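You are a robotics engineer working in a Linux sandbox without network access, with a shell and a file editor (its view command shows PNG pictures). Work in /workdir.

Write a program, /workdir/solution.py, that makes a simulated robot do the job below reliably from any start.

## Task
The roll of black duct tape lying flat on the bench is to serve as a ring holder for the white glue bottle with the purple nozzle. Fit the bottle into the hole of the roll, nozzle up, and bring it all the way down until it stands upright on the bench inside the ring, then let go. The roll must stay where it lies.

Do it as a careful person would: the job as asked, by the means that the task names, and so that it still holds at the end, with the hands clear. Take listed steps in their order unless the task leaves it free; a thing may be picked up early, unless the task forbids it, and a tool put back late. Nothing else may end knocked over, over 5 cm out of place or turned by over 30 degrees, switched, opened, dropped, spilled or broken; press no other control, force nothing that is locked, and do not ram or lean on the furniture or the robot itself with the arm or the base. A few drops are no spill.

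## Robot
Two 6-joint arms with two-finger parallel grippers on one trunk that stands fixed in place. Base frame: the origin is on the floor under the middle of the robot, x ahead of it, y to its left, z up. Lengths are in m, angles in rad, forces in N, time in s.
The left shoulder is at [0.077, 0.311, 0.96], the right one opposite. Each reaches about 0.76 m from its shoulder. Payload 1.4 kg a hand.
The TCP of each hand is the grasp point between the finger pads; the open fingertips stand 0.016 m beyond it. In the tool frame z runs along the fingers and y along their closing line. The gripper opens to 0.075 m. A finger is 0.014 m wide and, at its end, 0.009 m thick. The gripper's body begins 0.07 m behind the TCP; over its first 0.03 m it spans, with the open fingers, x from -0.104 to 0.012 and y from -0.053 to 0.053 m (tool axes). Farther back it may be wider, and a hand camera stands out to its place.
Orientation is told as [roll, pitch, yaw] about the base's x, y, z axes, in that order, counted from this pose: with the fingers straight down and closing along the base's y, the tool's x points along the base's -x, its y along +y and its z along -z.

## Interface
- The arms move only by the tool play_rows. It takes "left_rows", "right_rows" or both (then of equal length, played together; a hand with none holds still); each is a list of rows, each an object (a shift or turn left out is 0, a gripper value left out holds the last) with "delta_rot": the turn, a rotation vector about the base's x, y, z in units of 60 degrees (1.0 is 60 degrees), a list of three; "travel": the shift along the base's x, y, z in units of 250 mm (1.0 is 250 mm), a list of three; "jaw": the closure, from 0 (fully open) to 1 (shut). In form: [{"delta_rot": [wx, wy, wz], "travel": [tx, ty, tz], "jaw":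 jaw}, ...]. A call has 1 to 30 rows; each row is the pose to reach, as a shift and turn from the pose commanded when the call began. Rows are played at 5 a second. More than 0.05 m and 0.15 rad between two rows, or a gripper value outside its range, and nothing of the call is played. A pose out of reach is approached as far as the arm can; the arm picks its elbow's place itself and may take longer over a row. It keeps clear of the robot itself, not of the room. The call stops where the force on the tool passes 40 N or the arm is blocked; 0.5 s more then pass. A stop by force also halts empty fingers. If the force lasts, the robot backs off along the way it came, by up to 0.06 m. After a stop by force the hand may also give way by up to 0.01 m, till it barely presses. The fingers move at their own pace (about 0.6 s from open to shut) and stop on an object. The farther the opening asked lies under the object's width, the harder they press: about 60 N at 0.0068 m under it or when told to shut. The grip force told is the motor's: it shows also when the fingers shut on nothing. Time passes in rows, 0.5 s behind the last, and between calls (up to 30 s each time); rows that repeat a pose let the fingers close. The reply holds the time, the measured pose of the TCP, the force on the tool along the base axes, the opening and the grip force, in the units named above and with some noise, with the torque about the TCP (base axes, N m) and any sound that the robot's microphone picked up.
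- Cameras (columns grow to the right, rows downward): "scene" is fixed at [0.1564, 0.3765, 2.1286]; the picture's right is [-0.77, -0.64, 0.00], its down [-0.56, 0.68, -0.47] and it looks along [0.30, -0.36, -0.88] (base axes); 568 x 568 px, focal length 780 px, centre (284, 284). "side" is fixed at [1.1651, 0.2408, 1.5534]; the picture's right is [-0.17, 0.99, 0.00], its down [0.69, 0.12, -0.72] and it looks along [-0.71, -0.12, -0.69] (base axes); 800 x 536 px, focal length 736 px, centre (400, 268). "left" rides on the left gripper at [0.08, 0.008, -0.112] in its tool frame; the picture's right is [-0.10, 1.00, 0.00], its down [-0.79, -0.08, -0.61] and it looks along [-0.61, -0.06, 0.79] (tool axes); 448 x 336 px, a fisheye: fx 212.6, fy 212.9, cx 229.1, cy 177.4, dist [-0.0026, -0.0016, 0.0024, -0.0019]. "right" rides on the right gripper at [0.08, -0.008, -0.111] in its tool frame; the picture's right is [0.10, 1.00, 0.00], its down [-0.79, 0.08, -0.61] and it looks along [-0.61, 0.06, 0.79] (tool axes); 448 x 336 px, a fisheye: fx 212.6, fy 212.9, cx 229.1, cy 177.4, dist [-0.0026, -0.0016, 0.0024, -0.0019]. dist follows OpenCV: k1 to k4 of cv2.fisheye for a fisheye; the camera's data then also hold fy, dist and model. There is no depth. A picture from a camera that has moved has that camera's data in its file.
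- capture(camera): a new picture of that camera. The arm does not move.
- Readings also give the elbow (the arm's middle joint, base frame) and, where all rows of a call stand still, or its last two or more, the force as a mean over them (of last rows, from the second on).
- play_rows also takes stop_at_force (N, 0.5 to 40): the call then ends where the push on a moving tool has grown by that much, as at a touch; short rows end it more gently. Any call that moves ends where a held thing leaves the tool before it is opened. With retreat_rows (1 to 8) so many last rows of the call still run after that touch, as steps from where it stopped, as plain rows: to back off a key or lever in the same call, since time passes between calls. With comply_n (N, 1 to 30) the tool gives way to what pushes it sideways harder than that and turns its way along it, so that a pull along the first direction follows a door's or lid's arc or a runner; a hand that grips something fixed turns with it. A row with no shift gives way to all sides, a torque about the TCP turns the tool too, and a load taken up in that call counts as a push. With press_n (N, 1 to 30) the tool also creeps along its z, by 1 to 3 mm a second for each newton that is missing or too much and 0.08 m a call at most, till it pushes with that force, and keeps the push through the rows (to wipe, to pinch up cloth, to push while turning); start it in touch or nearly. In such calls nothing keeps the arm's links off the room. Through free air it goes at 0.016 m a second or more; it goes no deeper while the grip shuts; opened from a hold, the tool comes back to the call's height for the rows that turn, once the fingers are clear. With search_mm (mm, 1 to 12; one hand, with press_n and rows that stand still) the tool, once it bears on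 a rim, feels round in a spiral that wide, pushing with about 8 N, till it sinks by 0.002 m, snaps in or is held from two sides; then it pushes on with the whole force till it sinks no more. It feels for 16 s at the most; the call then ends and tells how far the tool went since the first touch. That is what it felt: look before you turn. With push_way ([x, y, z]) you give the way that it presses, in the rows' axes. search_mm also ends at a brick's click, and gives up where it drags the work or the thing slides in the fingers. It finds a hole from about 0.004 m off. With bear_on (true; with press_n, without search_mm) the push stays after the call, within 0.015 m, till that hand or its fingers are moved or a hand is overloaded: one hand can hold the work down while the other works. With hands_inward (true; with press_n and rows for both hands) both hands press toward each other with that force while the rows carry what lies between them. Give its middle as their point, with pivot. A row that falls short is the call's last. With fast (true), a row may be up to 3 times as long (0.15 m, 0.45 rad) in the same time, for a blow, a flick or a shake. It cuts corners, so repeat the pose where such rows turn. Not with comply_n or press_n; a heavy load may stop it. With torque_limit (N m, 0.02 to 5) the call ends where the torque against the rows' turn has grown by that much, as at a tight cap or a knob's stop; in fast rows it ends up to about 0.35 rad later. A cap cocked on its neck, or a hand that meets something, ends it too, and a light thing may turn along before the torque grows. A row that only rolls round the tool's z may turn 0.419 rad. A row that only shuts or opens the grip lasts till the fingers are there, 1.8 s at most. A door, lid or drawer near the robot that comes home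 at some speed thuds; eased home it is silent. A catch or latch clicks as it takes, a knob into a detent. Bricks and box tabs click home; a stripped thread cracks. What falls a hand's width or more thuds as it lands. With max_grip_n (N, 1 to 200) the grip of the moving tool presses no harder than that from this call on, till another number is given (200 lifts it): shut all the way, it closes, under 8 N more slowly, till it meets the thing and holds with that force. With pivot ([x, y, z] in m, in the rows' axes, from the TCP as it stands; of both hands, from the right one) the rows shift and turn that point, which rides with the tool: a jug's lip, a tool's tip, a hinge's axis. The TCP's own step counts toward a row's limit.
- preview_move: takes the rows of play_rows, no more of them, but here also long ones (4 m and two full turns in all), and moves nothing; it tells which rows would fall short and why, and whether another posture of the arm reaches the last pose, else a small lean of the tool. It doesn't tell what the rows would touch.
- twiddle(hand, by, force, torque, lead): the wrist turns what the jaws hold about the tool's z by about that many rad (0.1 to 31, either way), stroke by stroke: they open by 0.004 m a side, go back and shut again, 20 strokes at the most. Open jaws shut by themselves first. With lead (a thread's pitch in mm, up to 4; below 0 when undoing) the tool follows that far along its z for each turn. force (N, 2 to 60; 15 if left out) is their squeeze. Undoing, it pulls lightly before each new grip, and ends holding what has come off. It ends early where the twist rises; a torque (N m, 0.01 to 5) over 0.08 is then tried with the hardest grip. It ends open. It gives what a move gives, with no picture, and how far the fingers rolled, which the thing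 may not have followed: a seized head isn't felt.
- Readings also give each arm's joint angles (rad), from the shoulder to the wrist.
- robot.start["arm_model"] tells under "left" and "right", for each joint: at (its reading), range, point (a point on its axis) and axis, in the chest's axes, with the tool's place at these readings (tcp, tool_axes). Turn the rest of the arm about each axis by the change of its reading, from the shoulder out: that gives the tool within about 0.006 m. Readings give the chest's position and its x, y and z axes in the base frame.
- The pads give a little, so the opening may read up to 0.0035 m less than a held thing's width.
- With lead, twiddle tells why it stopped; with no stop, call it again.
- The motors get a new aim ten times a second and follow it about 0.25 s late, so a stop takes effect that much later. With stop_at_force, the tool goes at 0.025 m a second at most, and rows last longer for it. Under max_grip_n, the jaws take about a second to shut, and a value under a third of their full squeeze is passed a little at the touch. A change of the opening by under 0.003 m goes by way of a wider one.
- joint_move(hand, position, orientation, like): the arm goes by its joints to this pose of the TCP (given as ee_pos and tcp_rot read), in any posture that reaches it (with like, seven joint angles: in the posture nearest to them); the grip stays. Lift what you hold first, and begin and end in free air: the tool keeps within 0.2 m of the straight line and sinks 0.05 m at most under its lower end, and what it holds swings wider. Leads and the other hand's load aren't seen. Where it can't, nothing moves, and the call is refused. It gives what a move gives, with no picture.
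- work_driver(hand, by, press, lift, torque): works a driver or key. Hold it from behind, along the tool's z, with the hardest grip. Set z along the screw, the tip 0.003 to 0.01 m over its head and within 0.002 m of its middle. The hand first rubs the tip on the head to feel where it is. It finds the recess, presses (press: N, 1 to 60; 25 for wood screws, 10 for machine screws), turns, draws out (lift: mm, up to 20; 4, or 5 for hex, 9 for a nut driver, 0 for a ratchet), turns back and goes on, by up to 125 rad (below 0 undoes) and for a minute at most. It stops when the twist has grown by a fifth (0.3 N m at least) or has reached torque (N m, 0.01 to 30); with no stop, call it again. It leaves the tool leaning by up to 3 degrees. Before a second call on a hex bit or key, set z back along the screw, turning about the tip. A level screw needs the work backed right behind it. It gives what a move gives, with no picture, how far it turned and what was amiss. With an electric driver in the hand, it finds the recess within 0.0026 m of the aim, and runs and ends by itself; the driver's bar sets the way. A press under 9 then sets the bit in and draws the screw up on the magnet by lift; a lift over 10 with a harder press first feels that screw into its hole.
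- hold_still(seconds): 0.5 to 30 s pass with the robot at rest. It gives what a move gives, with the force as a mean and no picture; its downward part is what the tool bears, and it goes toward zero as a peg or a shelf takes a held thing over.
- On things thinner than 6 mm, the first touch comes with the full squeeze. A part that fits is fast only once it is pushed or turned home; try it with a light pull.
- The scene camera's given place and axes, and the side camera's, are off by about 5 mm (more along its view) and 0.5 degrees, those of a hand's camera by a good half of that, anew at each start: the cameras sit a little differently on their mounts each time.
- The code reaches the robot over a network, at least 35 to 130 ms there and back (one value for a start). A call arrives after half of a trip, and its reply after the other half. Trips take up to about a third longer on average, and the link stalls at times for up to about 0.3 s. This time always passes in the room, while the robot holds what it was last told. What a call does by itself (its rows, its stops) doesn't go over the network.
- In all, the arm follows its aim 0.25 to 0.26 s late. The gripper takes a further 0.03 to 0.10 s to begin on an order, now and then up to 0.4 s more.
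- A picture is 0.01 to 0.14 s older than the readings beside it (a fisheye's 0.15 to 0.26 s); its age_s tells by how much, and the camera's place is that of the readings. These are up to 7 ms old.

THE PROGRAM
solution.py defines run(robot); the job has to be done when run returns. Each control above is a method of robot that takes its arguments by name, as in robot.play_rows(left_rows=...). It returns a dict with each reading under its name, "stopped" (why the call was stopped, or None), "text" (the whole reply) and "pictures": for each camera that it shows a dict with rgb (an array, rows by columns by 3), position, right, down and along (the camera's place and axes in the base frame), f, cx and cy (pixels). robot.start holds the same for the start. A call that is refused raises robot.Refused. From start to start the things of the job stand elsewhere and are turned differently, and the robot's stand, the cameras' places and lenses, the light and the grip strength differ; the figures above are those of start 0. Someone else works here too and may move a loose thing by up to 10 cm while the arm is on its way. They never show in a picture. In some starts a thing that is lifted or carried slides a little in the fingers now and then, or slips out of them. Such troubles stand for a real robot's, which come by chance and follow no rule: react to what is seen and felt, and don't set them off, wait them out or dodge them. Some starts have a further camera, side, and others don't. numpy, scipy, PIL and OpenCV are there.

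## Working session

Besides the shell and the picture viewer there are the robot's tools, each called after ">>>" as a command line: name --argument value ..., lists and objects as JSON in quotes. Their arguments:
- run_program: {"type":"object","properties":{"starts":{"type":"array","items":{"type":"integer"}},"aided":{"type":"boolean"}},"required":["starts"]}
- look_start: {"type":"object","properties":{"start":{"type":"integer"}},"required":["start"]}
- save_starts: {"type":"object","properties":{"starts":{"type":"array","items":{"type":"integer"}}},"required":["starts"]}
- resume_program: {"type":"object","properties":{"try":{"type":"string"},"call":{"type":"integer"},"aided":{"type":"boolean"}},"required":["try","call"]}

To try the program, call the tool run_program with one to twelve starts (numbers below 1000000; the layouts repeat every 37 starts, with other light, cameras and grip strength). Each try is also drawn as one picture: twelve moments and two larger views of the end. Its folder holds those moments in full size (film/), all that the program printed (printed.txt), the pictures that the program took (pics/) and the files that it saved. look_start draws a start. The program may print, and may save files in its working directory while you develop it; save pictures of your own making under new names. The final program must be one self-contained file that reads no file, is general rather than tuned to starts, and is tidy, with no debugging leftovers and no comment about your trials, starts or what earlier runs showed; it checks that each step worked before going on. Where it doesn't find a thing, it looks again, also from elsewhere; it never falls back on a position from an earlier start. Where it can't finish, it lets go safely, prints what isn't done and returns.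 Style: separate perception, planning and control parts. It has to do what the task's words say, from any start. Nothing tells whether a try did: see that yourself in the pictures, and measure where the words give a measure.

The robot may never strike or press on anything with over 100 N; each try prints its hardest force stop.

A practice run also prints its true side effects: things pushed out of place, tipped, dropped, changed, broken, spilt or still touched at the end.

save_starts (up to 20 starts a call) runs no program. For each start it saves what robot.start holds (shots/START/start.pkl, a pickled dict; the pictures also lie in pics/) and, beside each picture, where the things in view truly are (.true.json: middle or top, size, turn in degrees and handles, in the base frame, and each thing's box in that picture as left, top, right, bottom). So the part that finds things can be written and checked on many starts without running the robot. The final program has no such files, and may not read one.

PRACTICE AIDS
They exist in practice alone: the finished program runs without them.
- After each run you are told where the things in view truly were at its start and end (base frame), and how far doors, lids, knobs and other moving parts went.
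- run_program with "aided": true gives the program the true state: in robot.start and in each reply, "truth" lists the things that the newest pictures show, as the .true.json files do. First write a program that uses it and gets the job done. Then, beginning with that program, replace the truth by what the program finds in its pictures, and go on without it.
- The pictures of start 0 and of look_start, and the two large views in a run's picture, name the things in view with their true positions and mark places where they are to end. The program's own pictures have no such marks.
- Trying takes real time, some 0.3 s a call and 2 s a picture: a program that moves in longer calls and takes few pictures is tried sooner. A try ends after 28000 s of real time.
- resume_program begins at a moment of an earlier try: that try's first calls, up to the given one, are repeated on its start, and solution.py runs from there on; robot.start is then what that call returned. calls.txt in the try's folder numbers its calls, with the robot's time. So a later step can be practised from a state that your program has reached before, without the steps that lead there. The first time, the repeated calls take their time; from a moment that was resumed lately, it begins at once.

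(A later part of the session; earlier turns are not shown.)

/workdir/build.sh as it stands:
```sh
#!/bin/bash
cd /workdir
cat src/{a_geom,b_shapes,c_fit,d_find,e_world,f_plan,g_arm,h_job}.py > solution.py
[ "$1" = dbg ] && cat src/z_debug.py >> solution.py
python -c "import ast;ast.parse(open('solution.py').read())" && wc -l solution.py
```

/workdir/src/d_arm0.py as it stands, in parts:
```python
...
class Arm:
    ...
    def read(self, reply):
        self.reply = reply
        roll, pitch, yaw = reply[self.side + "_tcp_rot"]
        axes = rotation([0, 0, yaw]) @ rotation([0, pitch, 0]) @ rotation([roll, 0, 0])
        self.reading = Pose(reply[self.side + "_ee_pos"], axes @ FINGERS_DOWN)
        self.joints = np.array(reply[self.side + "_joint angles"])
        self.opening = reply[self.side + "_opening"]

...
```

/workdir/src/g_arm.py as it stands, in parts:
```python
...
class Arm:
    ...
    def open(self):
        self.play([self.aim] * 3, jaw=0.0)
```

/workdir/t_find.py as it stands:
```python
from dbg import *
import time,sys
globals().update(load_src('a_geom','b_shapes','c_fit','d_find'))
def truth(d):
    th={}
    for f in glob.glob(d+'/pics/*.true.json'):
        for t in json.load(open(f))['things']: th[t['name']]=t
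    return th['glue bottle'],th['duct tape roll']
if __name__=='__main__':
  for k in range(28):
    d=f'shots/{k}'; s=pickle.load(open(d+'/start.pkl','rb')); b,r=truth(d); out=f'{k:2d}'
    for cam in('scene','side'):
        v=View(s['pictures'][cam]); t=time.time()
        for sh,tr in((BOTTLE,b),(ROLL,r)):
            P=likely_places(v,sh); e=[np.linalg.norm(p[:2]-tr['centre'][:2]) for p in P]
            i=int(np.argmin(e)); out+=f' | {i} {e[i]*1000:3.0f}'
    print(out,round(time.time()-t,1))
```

```bash
cd /workdir && cat src/b_shapes.py src/c_fit.py
```

```text
# ----------------------------------------------------------------------------
# Shapes of the things
# ----------------------------------------------------------------------------

# What an edge looks like, going from its inner to its outer side.
ANY_STEP, PURPLE_ENDS, DARK_ENDS, BROWN_ENDS = range(4)


class Loft:
    """A solid of stacked superellipses: rows of height, half length, half width, exponent."""

    def __init__(self, rows, hole=0.0):
        self.rows, self.hole = np.array(rows), hole
        self.height = self.rows[-1, 0]
        self.centre = 0.5 * self.height * UP
        self.radius = np.hypot(0.5 * self.height, self.rows[:, 1].max())
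        angles = np.linspace(0, 2 * np.pi, 121)
        points, normals = [], []
        for low, high in zip(self.rows[:-1], self.rows[1:]):
            count = 2 + int(np.linalg.norm((high - low)[:3]) / 0.0025)
            strip = np.array([self.section(row, angles) for row in np.linspace(low, high, count)])
            points.append(strip)
            normals.append(unit(np.cross(np.gradient(strip, axis=1), np.gradient(strip, axis=0))))
        ends = np.ones_like(points[0][:1]) * UP
        self.points = np.concatenate([points[0][:1], *points, points[-1][-1:]])
        self.normals = np.concatenate([-ends, *normals, ends])
        self.marks = []

    @staticmethod
    def section(row, angles):
        z, a, b, n = row
        x, y = np.cos(angles), np.sin(angles)
        scale = (np.abs(x) ** n + np.abs(y) ** n) ** (-1 / n)
        return np.stack(np.broadcast_arrays(a * scale * x, b * scale * y, z), axis=-1)

    def row_at(self, z):
        return [z] + [np.interp(z, self.rows[:, 0], column) for column in self.rows.T[1:]]

    def contains(self, points):
        x, y, z = np.moveaxis(points, -1, 0)
        _, a, b, n = self.row_at(z)
        return ((z > 0) & (z < self.height) & (x * x + y * y >= self.hole ** 2)
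                & (np.abs(x / a) ** n + np.abs(y / b) ** n < 1))

    def mark(self, points, facing, outward, kind):
        """Adds a line on the surface where the colour changes."""
        self.marks.append((points, np.gradient(points, axis=0), facing + 0 * points,
                           outward + 0 * points, kind))

    def outline_kind(self, points):
        raise NotImplementedError

    def is_round(self, kinds):
        """Which edges look the same from every side."""
        raise NotImplementedError

    def edges(self, eye):
        """Points of the outline and the marks seen from the eye, the way across each, its kind."""
        facing = np.sum(self.normals * (eye - self.points), axis=-1)
        points, across = [], []
        for a, b in ((np.s_[:, :-1], np.s_[:, 1:]), (np.s_[:-1], np.s_[1:])):
            flips = facing[a] * facing[b] < 0
            share = (facing[a][flips] / (facing[a][flips] - facing[b][flips]))[:, None]
            points.append((1 - share) * self.points[a][flips] + share * self.points[b][flips])
            across.append((1 - share) * self.normals[a][flips] + share * self.normals[b][flips])
        kinds = [self.outline_kind(part) for part in points]
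        for line, tangent, normal, outward, kind in self.marks:
            sight = unit(eye - line)
            way = np.cross(tangent, sight)
            way *= np.sign(np.sum(way * outward, axis=1))[:, None]
            seen = np.sum(sight * normal, axis=1) > 0.25
            points.append(line[seen])
            across.append(way[seen])
            kinds.append(np.full(seen.sum(), kind))
        return np.concatenate(points), unit(np.concatenate(across)), np.concatenate(kinds)


class BottleShape(Loft):
    """The glue bottle: origin under its middle, x along its long side."""

    ROWS = [(0.0000, 0.0298, 0.0165, 2.65), (0.0015, 0.0319, 0.0188, 2.65), (0.0045, 0.0326, 0.0206, 2.65),
            (0.0120, 0.0330, 0.0209, 2.65), (0.0920, 0.0332, 0.0210, 2.65), (0.0970, 0.0326, 0.0206, 2.65),
            (0.1020, 0.0305, 0.0192, 2.65), (0.1080, 0.0266, 0.0168, 2.55), (0.1150, 0.0215, 0.0153, 2.50),
            (0.1220, 0.0168, 0.0145, 2.20), (0.1280, 0.0133, 0.0130, 2.00), (0.1329, 0.0122, 0.0122, 2.00),
            (0.1334, 0.0147, 0.0147, 2.00), (0.1482, 0.0147, 0.0147, 2.00), (0.1513, 0.0074, 0.0074, 2.00),
            (0.1750, 0.0028, 0.0028, 2.00)]
    CAP_BOTTOM, CAP_MIDDLE = 0.1334, 0.141
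    # The two labels: angle round the body of the middle and to each side, lower and upper edge.
    LABELS = [(-np.pi / 2, 1.097, 0.0132, 0.0882), (np.pi / 2, 0.936, 0.0161, 0.0769)]

    def __init__(self):
        super().__init__(self.ROWS)
        for side, half, bottom, top in self.LABELS:
            for z, way in ((bottom, -UP), (top, UP)):
                line = self.section(self.row_at(z), side + np.linspace(-half, half, 36))
                self.mark(line, unit(np.cross(np.gradient(line, axis=0), UP)), way, DARK_ENDS)
            for sign in (-1, 1):
                heights = np.linspace(bottom + 0.002, top - 0.002, 36)
                line = self.section(self.row_at(heights), side + sign * half)
                onward = self.section(self.row_at(heights), side + sign * half + 0.01) - line
                self.mark(line, unit(np.cross(onward, UP)), sign * onward, DARK_ENDS)
        rim = self.section(self.row_at(self.CAP_BOTTOM), np.linspace(0, 2 * np.pi, 60))
        self.mark(rim, unit(rim * [1, 1, 0]), -UP, PURPLE_ENDS)

    def outline_kind(self, points):
        return np.where(points[:, 2] > self.CAP_BOTTOM - 1e-4, PURPLE_ENDS, ANY_STEP)

    def is_round(self, kinds):
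        return kinds == PURPLE_ENDS


class RollShape(Loft):
    """The tape roll: origin under the middle of its hole."""

    OUTER, CORE, HOLE, HEIGHT = 0.0480, 0.0399, 0.0370, 0.0497

    def __init__(self):
        super().__init__([(z, self.OUTER, self.OUTER, 2.0) for z in (0.0, self.HEIGHT)], self.HOLE)
        for radius, kind in ((self.CORE, BROWN_ENDS), (self.HOLE, DARK_ENDS)):
            line = self.section((self.HEIGHT, radius, radius, 2.0), np.linspace(0, 2 * np.pi, 120))
            self.mark(line, UP, line * [1, 1, 0], kind)
        rim = self.section(self.rows[-1], np.linspace(0, 2 * np.pi, 120))
        self.mark(rim, unit(rim * [1, 1, 0]), UP, DARK_ENDS)

    def outline_kind(self, points):
        return np.full(len(points), DARK_ENDS)

    def is_round(self, kinds):
        return np.full(len(kinds), True)


class HandShape:
    """A rough solid of a gripper in its tool frame, for what it hides and what it may touch."""

    centre, radius = np.array([-0.01, 0.0, -0.09]), 0.15
    CAMERA = np.array([0.08, 0.0, -0.12])
    # Balls that enclose the open fingers, the body, the wrist and the camera: x, y, z, radius.
    BALLS = np.array([(0.0, 0.043, 0.006, 0.012), (0.0, -0.043, 0.006, 0.012),
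                      (-0.015, 0.045, -0.035, 0.028), (-0.015, -0.045, -0.035, 0.028),
                      (-0.075, 0.03, -0.1, 0.04), (-0.075, -0.03, -0.1, 0.04),
                      (-0.02, 0.03, -0.1, 0.04), (-0.02, -0.03, -0.1, 0.04),
                      (-0.045, 0.0, -0.17, 0.05), (-0.07, 0.0, -0.23, 0.06),
                      (0.035, 0.0, -0.14, 0.025), (*CAMERA, 0.028)])

    def __init__(self, opening):
        self.opening = opening

    def contains(self, points):
        x, y, z = np.moveaxis(points, -1, 0)
        back = (0.016 - z) / 0.086
        beside = np.abs(y) - self.opening / 2
        fingers = ((back > -0.03) & (back < 1) & (x < 0.008 + 0.008 * back) & (x > -0.008 - 0.06 * back)
                   & (beside > 0) & (beside < 0.010 + 0.03 * back))
        body = (z < -0.068) & (z > -0.2) & (x < 0.018) & (x > -0.104) & (np.abs(y) < 0.06)
        return fingers | body | (np.linalg.norm(points - self.CAMERA, axis=-1) < 0.022)


BOTTLE, ROLL = BottleShape(), RollShape()


# ----------------------------------------------------------------------------
# Perception: fitting the shapes to pictures
# ----------------------------------------------------------------------------

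class Body:
    """Something with a pose, which may ride on another body. A shape makes it show in pictures."""

    def __init__(self, pose, shape=None, carrier=None):
        self.shape, self.carrier = shape, carrier
        self.pose = pose

    @property
    def pose(self):
        return self.carrier.pose @ self.local if self.carrier else self.local

    @pose.setter
    def pose(self, pose):
        self.local = self.carrier.pose.inverse() @ pose if self.carrier else pose

    def ride_on(self, carrier):
        pose, self.carrier = self.pose, carrier
        self.pose = pose

    def lineage(self):
        return [self] + (self.carrier.lineage() if self.carrier else [])


def slack(shift, turn):
    """How far a pose may be off: along and about x, y and z."""
    return np.r_[np.broadcast_to(shift, 3), np.broadcast_to(turn, 3)]


def camera_pose(picture):
    axes = np.column_stack([picture["right"], picture["down"], picture["along"]])
    return Pose(picture["position"], squared_up(axes))


class View(Body):
    """A picture with its camera; the pose's axes are right, down and along."""

    def __init__(self, picture, pose, carrier=None):
        super().__init__(pose, carrier=carrier)
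        self.focal = np.array([picture["f"], picture.get("fy", picture["f"])], float)
        self.middle = np.array([picture["cx"], picture["cy"]], float) - 0.5
        self.fisheye = picture.get("model") == "fisheye"
        self.dist = np.array(picture.get("dist", ()), float)
        self.rgb = picture["rgb"]
        red, green, blue = np.moveaxis(cv2.GaussianBlur(self.rgb.astype(np.float32), (0, 0), 0.6), -1, 0)
        grey = (red + green + blue) / 3
        purple = np.clip(np.minimum(blue - green, 2 * (red - green)) / (blue + 25), 0, 1)
        brown = np.clip((red - blue) / (red + 25), 0, 1)
        self.layers = np.dstack([grey / 255, purple, brown])

    def project(self, points):
        local = self.pose.inverse().apply(points)
        if self.fisheye:
            off = np.maximum(np.hypot(local[..., 0], local[..., 1]), 1e-9)
            angle = np.arctan2(off, local[..., 2])
            scale = angle * np.polyval(np.r_[self.dist[::-1], 1], np.minimum(angle, 1.3) ** 2) / off
        else:
            scale = 1 / np.maximum(local[..., 2], 1e-3)
        return local[..., :2] * scale[..., None] * self.focal + self.middle

    def shows(self, pixels, margin=3):
        height, width = self.layers.shape[:2]
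        inside = np.all((pixels > margin) & (pixels < np.array([width, height]) - 1 - margin), axis=-1)
        if self.fisheye:
            inside &= np.linalg.norm(pixels - self.middle, axis=-1) < 0.49 * width - margin
        return inside

    def sample(self, pixels):
        grid = pixels.reshape(len(pixels), -1, 2).astype(np.float32)
        values = cv2.remap(self.layers, grid, None, cv2.INTER_LINEAR, borderMode=cv2.BORDER_REPLICATE)
        return values.reshape(pixels.shape[:-1] + (3,))


def hidden(eye, points, bodies):
    """Which points lie behind one of the bodies."""
    result = np.zeros(len(points), bool)
    for body in bodies:
        frame, shape = body.pose.inverse(), body.shape
        local = frame.apply(points)
        sight = frame.apply(eye) - local
        length = np.linalg.norm(sight, axis=1)
        sight /= length[:, None]
        middle = np.sum((shape.centre - local) * sight, axis=1)
        half = shape.radius ** 2 - np.sum((shape.centre - local) ** 2, axis=1) + middle ** 2
        half = np.sqrt(np.maximum(half, 0))
        near, far = np.maximum(middle - half, 0.002), np.minimum(middle + half, length - 0.04)
        rays = np.flatnonzero((far > near) & ~result)
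        steps = np.linspace(near[rays], far[rays], 28, axis=1)
        result[rays] = shape.contains(local[rays, None] + steps[..., None] * sight[rays, None]).any(axis=1)
    return result


def step_height(change, brightness, kinds):
    """How much a change of a view's layers across an edge looks like that kind of edge."""
    grey, purple, brown = np.moveaxis(change, -1, 0)
    grey = grey / (0.25 + 0.5 * brightness)
    return np.choose(kinds, [
        np.sqrt(grey ** 2 + 0.2 * (purple ** 2 + brown ** 2)),
        np.maximum(-purple, 0) * (0.6 + 2 * np.abs(grey)),
        np.maximum(grey, 0),
        np.maximum(-brown - grey, 0) * (brown < 0)])


class Edges:
    """A thing's edges as one view should show them, and the picture's steps near each."""

    def __init__(self, view, thing, scenery, reach=5):
        self.view, self.thing = view, thing
        local, across, kinds = thing.shape.edges(thing.pose.inverse().apply(view.pose.p))
        pixels = view.project(thing.pose.apply(local))
        keep = np.unique(np.round(pixels / 2.5).astype(int) @ [4, 40000] + kinds, return_index=True)[1]
        keep = keep[view.shows(pixels[keep])]
        outside = thing.pose.apply(local[keep] + 0.0008 * across[keep])
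        keep = keep[~hidden(view.pose.p, outside, {thing, *scenery})]
        self.local, self.across, self.kinds, self.pixels = local[keep], across[keep], kinds[keep], pixels[keep]
        self.count = len(keep)
        self.normals = unit(view.project(thing.pose.apply(self.local + 0.0005 * self.across)) - self.pixels)
        self.reach = reach
        self.offsets = self.strength = np.zeros((0, 1))
        if self.count:
            self.find_steps()

    def find_steps(self):
        """Across each edge point: where steps of the right kind sit, and how clear they are."""
        along = np.arange(-self.reach - 1.5, self.reach + 1.75, 0.5)
        line = self.pixels[:, None] + along[:, None] * self.normals[:, None]
        tangent = self.normals[:, None, ::-1] * [1, -1]
        values = np.mean([self.view.sample(line + k * tangent) for k in (-1.2, 0.0, 1.2)], axis=0)
        brightness = values[..., 0].mean(axis=1, keepdims=True)
        height = step_height(values[:, 4:] - values[:, :-4], brightness, self.kinds[:, None])
        before, here, after = height[:, :-2], height[:, 1:-1], height[:, 2:]
        peak = (here > before) & (here >= after) & self.view.shows(line[:, 3:-3], margin=1)
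        self.offsets = along[3:-3] + peak * 0.25 * (after - before) / np.maximum(2 * here - before - after, 1e-6)
        self.strength = peak * here ** 2 / (here ** 2 + 0.10 ** 2)

    def match(self, spread):
        """Offset from each edge point to the steps near it, and how far they are trusted."""
        pixels = self.view.project(self.thing.pose.apply(self.local))
        gaps = self.offsets - np.sum((pixels - self.pixels) * self.normals, axis=1)[:, None]
        votes = self.strength * np.exp(-0.5 * (gaps / spread) ** 2)
        total = votes.sum(axis=1)
        return np.sum(votes * gaps, axis=1) / (total + 1e-9), total / (total + 0.25)

    def slopes(self):
        """The edge points, and the pixels that each moves across its edge when it is shifted."""
        points = self.thing.pose.apply(self.local)
        moved = self.view.project(points[:, None] + 1e-4 * np.eye(3)) - self.view.project(points)[:, None]
        return points, np.sum(moved * self.normals[:, None], axis=-1) / 1e-4

    def support(self):
        """For each edge point, how much better than chance the picture has a step on it."""
        near = np.max(self.strength * np.exp(-0.5 * (self.offsets / 0.9) ** 2), axis=1)
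        return near - 0.55 * self.strength.sum(axis=1) / self.reach


def fit(slacks, views, things, scenery, spreads):
    """Moves the bodies in slacks till the things' edges lie on the pictures' steps.

    The spreads are the widths in pixels within which steps attract, stage by stage.
    """
    slots = {body: slice(6 * k, 6 * k + 6) for k, body in enumerate(slacks)}
    beliefs = {body: Body(body.pose, carrier=body.carrier) for body in slacks}

    def belief_equations(body):
        rows = np.zeros((6, 6 * len(slots)))
        rows[:, slots[body]] = np.eye(6)
        return np.c_[rows, beliefs[body].pose.minus(body.pose)] / slacks[body][:, None]

    def edge_equations(edges, spread):
        gaps, trust = edges.match(spread)
        points, slopes = edges.slopes()
        rows = np.zeros((edges.count, 6 * len(slots)))
        for end, sign in ((edges.thing, 1), (edges.view, -1)):
            for body in slots.keys() & end.lineage():
                rows[:, slots[body]] += sign * np.c_[slopes, np.cross(points - body.pose.p, slopes)]
        return np.c_[rows, gaps] * np.sqrt(trust)[:, None] / (1.5 * spread)

    for spread in spreads:
        found = [Edges(view, thing, scenery, int(2.5 * spread + 2)) for view in views for thing in things]
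        for _ in range(4):
            system = np.vstack([belief_equations(body) for body in slots]
                               + [edge_equations(edges, spread) for edges in found if edges.count])
            rows, errors = system[:, :-1], system[:, -1]
            step = np.linalg.solve(rows.T @ rows, rows.T @ errors)
            for body, slot in slots.items():
                body.pose = body.pose.moved(step[slot][:3], step[slot][3:])


def agreement(views, things, scenery):
    """How well the things' edges show in the views: about 0.1 by chance, 0.3 and more when right."""
    support = np.concatenate([Edges(view, thing, scenery).support() for view in views for thing in things])
    return support.sum() / (len(support) + 10)


def fit_from_best(body, starts, leeway, views, things, scenery, spreads):
    """Fits one body from each starting pose and leaves it at the best result."""
    results = []
    for start in starts:
        body.pose = start
        fit({body: leeway}, views, things, scenery, spreads)
        results.append((agreement(views, things, scenery), body.pose))
    score, body.pose = max(results, key=lambda result: result[0])
    return score
```

```bash
cd /workdir && python - <<'E'
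import pickle,glob
for run in sorted(glob.glob('runs/035_*')+glob.glob('runs/036_*')):
    try:
        P,S=pickle.load(open(run+'/plays.pkl','rb'))
    except Exception as e:
        print(run,'no plays'); continue
    for p in P:
        if p['stopped']: print(run,p['t'],p['stopped'])
E
cat runs/035_start30/printed.txt; python stats.py '036_*'
```

```text
runs/035_start1140 67.7 stopped in row 8 (left hand): the held thing left the tool; the commanded pose is now the measured one
runs/035_start1140 223.6 stopped in row 14 (right hand): the held thing left the tool; the commanded pose is now the measured one
runs/035_start1183 45.6 stopped in row 11 (left hand): the held thing left the tool; the commanded pose is now the measured one
runs/035_start30 53.5 stopped in row 11 (left hand): the held thing left the tool; the commanded pose is now the measured one
runs/035_start30 219.6 stopped in row 12 (right hand): the held thing left the tool; the commanded pose is now the measured one
left h0.141 dip0 -17>-63 to [0.69 0.03] c26.8
Setback: the grip closed from 0.029 m to 0.000 m
left h0.141 dip0 -7>-63 to [0.69 0.03] c16.4
right h0.084 dip20 28>20 to [ 0.73 -0.06] c3.0
Setback: the grip closed from 0.043 m to 0.009 m
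right h0.084 dip20 27>20 to [ 0.72 -0.06] c1.8
Setback: the grip closed from 0.042 m to 0.028 m
right h0.084 dip20 27>20 to [ 0.72 -0.06] c1.4
Done: the bottle stands upright on the bench inside the roll.
036_start67 t251 roll0 end1 tilt2 minz99 hov[3] looks25 minroll0.42 minbot0.41 err2.5 stops 0 setbacks 0 Done: th
036_start1000 t161 roll0 end2 tilt2 minz25 hov[19, 3] looks18 minroll0.45 minbot0.44 err3.1 stops 0 setbacks 0 Done: th
036_start1002 t185 roll0 end1 tilt2 minz99 hov[6, 2] looks19 minroll0.40 minbot0.41 err3.8 stops 0 setbacks 0 Done: th
036_start1012 t171 roll0 end1 tilt2 minz99 hov[3] looks19 minroll0.40 minbot0.44 err5.2 stops 0 setbacks 0 Done: th
036_start1013 t158 roll0 end2 tilt2 minz99 hov[2, 1] looks18 minroll0.38 minbot0.39 err3.7 stops 0 setbacks 0 Done: th
036_start1024 t104 roll0 end1 tilt1 minz99 hov[2] looks11 minroll0.31 minbot0.44 err2.0 stops 0 setbacks 0 Done: th
036_start1029 t255 roll0 end1 tilt1 minz99 hov[0] looks25 minroll0.48 minbot0.41 err2.7 stops 0 setbacks 0 Done: th
036_start1030 t334 roll0 end3 tilt2 minz99 hov[4, 1] looks28 minroll0.35 minbot0.41 err3.2 stops 0 setbacks 2 Done: th
036_start1032 t166 roll0 end0 tilt1 minz99 hov[5, 3] looks19 minroll0.46 minbot0.46 err2.9 stops 0 setbacks 0 Done: th
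036_start1183 t339 roll0 end2 tilt2 minz99 hov[2] looks28 minroll0.38 minbot0.36 err7.7 stops 0 setbacks 2 Done: th
036_start1214 t246 roll0 end1 tilt2 minz99 hov[2] looks25 minroll0.43 minbot0.35 err3.5 stops 0 setbacks 0 Done: th
036_start1251 t238 roll0 end1 tilt1 minz99 hov[0] looks25 minroll0.47 minbot0.43 err2.9 stops 0 setbacks 0 Done: th
```

```bash
cd /workdir && ./build.sh && awk 'length>120' solution.py | head; grep -n -i -E "truth|debug|trial|start [0-9]|open\(|pickle|import" solution.py; python -m pyflakes solution.py 2>&1 | head; cat t_plan.py
```

```text
1436 solution.py
11:from collections import namedtuple
12:from itertools import product
14:import cv2
15:import numpy as np
562:    """For each trial placing of edge points (first axis), how well the picture steps across them."""
570:def peaks(trials, scores, apart, count):
571:    """The best few trials that differ from each other by more than apart."""
574:        best.append(trials[np.argmax(scores)])
575:        scores[np.linalg.norm(trials - best[-1], axis=1) <= apart] = 0
1154:    def open(self):
1379:        arm.open()
python3.13: No module named pyflakes
from t_find import *
globals().update(load_src('a_geom','b_shapes','c_fit','d_find','e_world','f_plan'))
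from multiprocessing import Pool
class R: pass
import sys
def one(k):
    k,dx=k
    d=f'shots/{k}'; s=pickle.load(open(d+'/start.pkl','rb')); b,r=truth(d); out=f'{k:2d}'
    rob=R(); rob.start=s; W=World(rob); P=Planner(s,W); t=time.time()
    W.bottle.pose=upright([*b['centre'][:2],.8],np.radians(b['yaw'])); W.roll.pose=upright([*r['centre'][:2],.8])
    W.bottle.pose=W.bottle.pose.moved([dx,0,0]); W.roll.pose=W.roll.pose.moved([dx,0,0]); out+=f' {dx}'
    edge=[t for t in json.load(open(d+'/pics/000_scene.true.json'))['things'] if 'bench' in t['name']][0]['centre'][0]-0.517
    D=np.degrees
    try:
      for i in range(4):
        T=P.next_transfer(); B=W.bottle.pose; o=other(T.side)
        poses=T.approach(B)+P.carrying_poses(T,B.p)
        w=P.watch_pose(o,poses); n1=len(P.route(o,w)); W.hands[o].carrier.pose=w
        n2=len(P.route(T.side,poses[0])); W.hands[T.side].carrier.pose=poses[-1]
        out+=f' | {T.side[0]} {"body" if T.grip.height<.1 else "cap"} dip{D(T.grip.dip):.0f} h{D(T.heading):.0f}>{D(T.last_heading):.0f} sk{D(wrap(T.heading-B.yaw,np.pi)):.0f} c{T.cost:.1f} w({distance(w.p,W.roll.pose.p):.2f},{D(w.heading):.0f}) r{n1}{n2}'
        if P.goes_into_ring(T):
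            W.bottle.pose=upright(P.beside_roll(B.p),T.last_heading); w=P.watch_pose(o,poses[4:]); n=len(P.route(o,w))
            out+=f' w({distance(w.p,W.roll.pose.p):.2f},{D(w.heading):.0f}) r{n}'; break
        out+=f' d{distance(T.place,B.p):.2f} {np.round(T.place[:2],2)} edge{1000*(T.place[0]-edge):.0f}'
        W.bottle.pose=upright(T.place,B.yaw+T.last_heading-T.heading)
    except Setback as e: out+=' SETBACK '+str(e)
    return out+f' {time.time()-t:.0f}s'
if __name__=='__main__':
    print('\n'.join(Pool(2).map(one,[(k,0) for k in range(37)] if len(sys.argv)<2 else [(int(k),dx) for k in sys.argv[1:] for dx in (-0.02,-0.01,0.01,0.02,0.03)])))
```

```bash
cd /workdir && python - <<'E'
import ast,re,collections
src=open('solution.py').read(); tree=ast.parse(src)
defs=set()
for n in ast.walk(tree):
    if isinstance(n,(ast.FunctionDef,ast.ClassDef)): defs.add(n.name)
    if isinstance(n,ast.Name) and isinstance(n.ctx,ast.Store): defs.add(n.id)
    if isinstance(n,ast.Attribute) and isinstance(n.ctx,ast.Store): defs.add(n.attr)
    if isinstance(n,ast.arg): defs.add(n.arg)
loads=set()
for n in ast.walk(tree):
    if isinstance(n,ast.Name) and isinstance(n.ctx,ast.Load): loads.add(n.id)
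    if isinstance(n,ast.Attribute) and isinstance(n.ctx,ast.Load): loads.add(n.attr)
print(sorted(defs-loads))
E
timeout 560 python t_plan.py
```

```text
['_', '__matmul__']
 0 0 | l cap dip25 h10>-44 sk-73 c5.5 w(0.18,40) r11 d0.06 [0.67 0.02] edge119 | r body dip20 h28>20 sk-0 c0.7 w(0.34,-30) r11 w(0.30,-40) r1 7s
 1 0 | r cap dip15 h17>35 sk10 c5.1 w(0.22,-50) r11 d0.11 [ 0.66 -0.01] edge114 | r body dip25 h25>19 sk0 c0.1 w(0.26,-60) r11 w(0.26,-60) r1 6s
 2 0 | r body dip20 h64>38 sk-18 c2.5 w(0.26,-30) r12 w(0.26,-40) r1 1s
 3 0 | l cap dip25 h10>-55 sk-89 c5.4 w(0.18,30) r11 d0.06 [0.64 0.03] edge42 | r body dip25 h30>21 sk-5 c0.1 w(0.34,-30) r11 w(0.34,-20) r1 6s
 4 0 | l cap dip25 h-0>-27 sk-70 c3.8 w(0.18,50) r11 d0.06 [0.57 0.15] edge67 | r body dip25 h41>22 sk-2 c0.2 w(0.38,-50) r11 w(0.26,-50) r1 9s
 5 0 | l body dip25 h-24>-40 sk-7 c0.7 w(0.18,40) r11 w(0.18,40) r1 1s
 6 0 | l cap dip15 h-33>3 sk37 c6.5 w(0.18,60) r11 d0.06 [ 0.66 -0.  ] edge108 | l body dip20 h-27>-35 sk7 c1.4 w(0.18,40) r11 w(0.18,40) r1 5s
 7 0 | l body dip25 h14>-24 sk-10 c1.1 w(0.18,50) r11 w(0.18,50) r1 1s
 8 0 | l body dip25 h-64>-32 sk16 c2.6 w(0.18,40) r11 w(0.18,40) r1 1s
 9 0 | l cap dip15 h-48>2 sk-24 c6.6 w(0.18,60) r11 d0.23 [ 0.65 -0.01] edge102 | r body dip25 h26>17 sk-1 c0.0 w(0.34,-30) r11 w(0.34,-30) r1 8s
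10 0 | l body dip25 h14>-22 sk-10 c0.7 w(0.18,50) r11 w(0.18,50) r1 2s
11 0 | l body dip25 h9>-19 sk-3 c0.5 w(0.18,50) r11 w(0.18,50) r1 1s
12 0 | r body dip25 h57>25 sk-3 c0.8 w(0.30,-40) r11 w(0.34,-20) r1 2s
13 0 | l cap dip15 h-2>-41 sk-60 c5.3 w(0.18,40) r11 d0.23 [ 0.67 -0.06] edge66 | r body dip25 h22>13 sk3 c0.0 w(0.30,-50) r11 w(0.38,-20) r1 7s
14 0 | r cap dip25 h15>34 sk70 c5.4 w(0.30,-60) r11 d0.03 [ 0.63 -0.05] edge78 | r body dip20 h-26>5 sk10 c2.8 w(0.34,-80) r11 w(0.30,-60) r1 4s
15 0 | l body dip20 h-57>-32 sk8 c1.8 w(0.18,40) r11 w(0.18,40) r1 1s
16 0 | l body dip25 h2>-23 sk-10 c0.6 w(0.18,50) r11 w(0.18,50) r1 1s
17 0 | l cap dip25 h6>-44 sk-81 c4.9 w(0.18,40) r11 d0.12 [0.63 0.05] edge82 | r body dip25 h31>23 sk-5 c0.1 w(0.30,-30) r11 w(0.30,-30) r1 6s
18 0 | l body dip25 h-6>-29 sk1 c0.2 w(0.18,50) r11 w(0.18,50) r1 1s
19 0 | l body dip25 h-52>-36 sk4 c0.7 w(0.18,40) r11 w(0.18,40) r1 1s
20 0 | l body dip25 h-50>-35 sk13 c1.0 w(0.18,40) r11 w(0.18,40) r1 1s
21 0 | r body dip20 h38>21 sk14 c3.9 w(0.38,-50) r11 w(0.30,-40) r1 7s
22 0 | l cap dip25 h10>-47 sk-79 c5.0 w(0.18,30) r11 d0.18 [0.63 0.01] edge75 | r body dip25 h29>21 sk-3 c0.0 w(0.26,-50) r11 w(0.26,-50) r1 7s
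23 0 | l body dip20 h-24>-34 sk5 c4.0 w(0.18,40) r11 w(0.18,40) r1 3s
24 0 | l cap dip25 h-24>-17 sk-46 c4.0 w(0.18,50) r11 d0.15 [0.65 0.  ] edge103 | r body dip25 h27>14 sk-2 c0.1 w(0.30,-60) r11 w(0.34,-40) r1 8s
25 0 | r body dip20 h3>21 sk18 c2.9 w(0.42,-50) r11 w(0.30,-40) r1 1s
26 0 | l body dip25 h-24>-36 sk1 c0.0 w(0.18,40) r11 w(0.18,40) r1 1s
27 0 | r body dip25 h29>24 sk5 c0.2 w(0.34,-50) r11 w(0.30,-30) r1 1s
28 0 | r body dip20 h3>19 sk7 c1.2 w(0.42,-50) r11 w(0.34,-30) r1 1s
29 0 | r body dip25 h29>14 sk1 c0.0 w(0.30,-60) r11 w(0.30,-40) r1 1s
30 0 | l cap dip0 h-17>-53 sk58 c56.6 w(0.18,30) r11 d0.12 [0.69 0.03] edge94 | l cap dip15 h-3>-43 sk-72 c8.7 w(0.18,40) r11 d0.00 [0.69 0.03] edge94 | r body dip20 h27>19 sk-1 c4.4 w(0.34,-30) r11 w(0.30,-40) r1 6s
31 0 | l cap dip5 h-30>-18 sk16 c8.6 w(0.18,50) r11 d0.11 [ 0.65 -0.01] edge100 | r body dip20 h-14>8 sk20 c4.0 w(0.34,-70) r11 w(0.38,-30) r1 4s
32 0 | r body dip25 h55>28 sk-1 c0.4 w(0.30,-40) r12 w(0.30,-30) r1 1s
33 0 | l cap dip15 h-28>-5 sk-36 c4.5 w(0.18,60) r11 d0.10 [0.64 0.02] edge93 | r body dip25 h29>21 sk-1 c0.1 w(0.34,-30) r11 w(0.34,-20) r1 3s
34 0 | l body dip20 h-7>-28 sk8 c0.9 w(0.18,50) r11 w(0.18,50) r1 1s
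35 0 | l body dip25 h35>-29 sk-11 c2.9 w(0.18,40) r11 w(0.18,40) r1 1s
36 0 | l cap dip25 h22>-34 sk-70 c7.7 w(0.18,40) r11 d0.18 [0.67 0.03] edge70 | r body dip20 h28>20 sk-8 c2.3 w(0.26,-60) r11 w(0.26,-60) r1 5s
```

```bash
cd /workdir && mkdir -p old/src_v6 && cp src/*.py old/src_v6/ && cp solution.py old/solution_v6.py && md5sum solution.py && python - <<'E'
import json,glob,numpy as np
zs=[]
for f in glob.glob('shots/*/pics/000_scene.true.json'):
    for t in json.load(open(f))['things']:
        if 'tape' in t['name'] and 'duct' in t['name']: zs.append(t['centre'][2])
print(len(zs),min(zs),max(zs))
E
```

```text
67df887e76c9a5fa2310974dbf3458ec  solution.py
77 0.825 0.825
```

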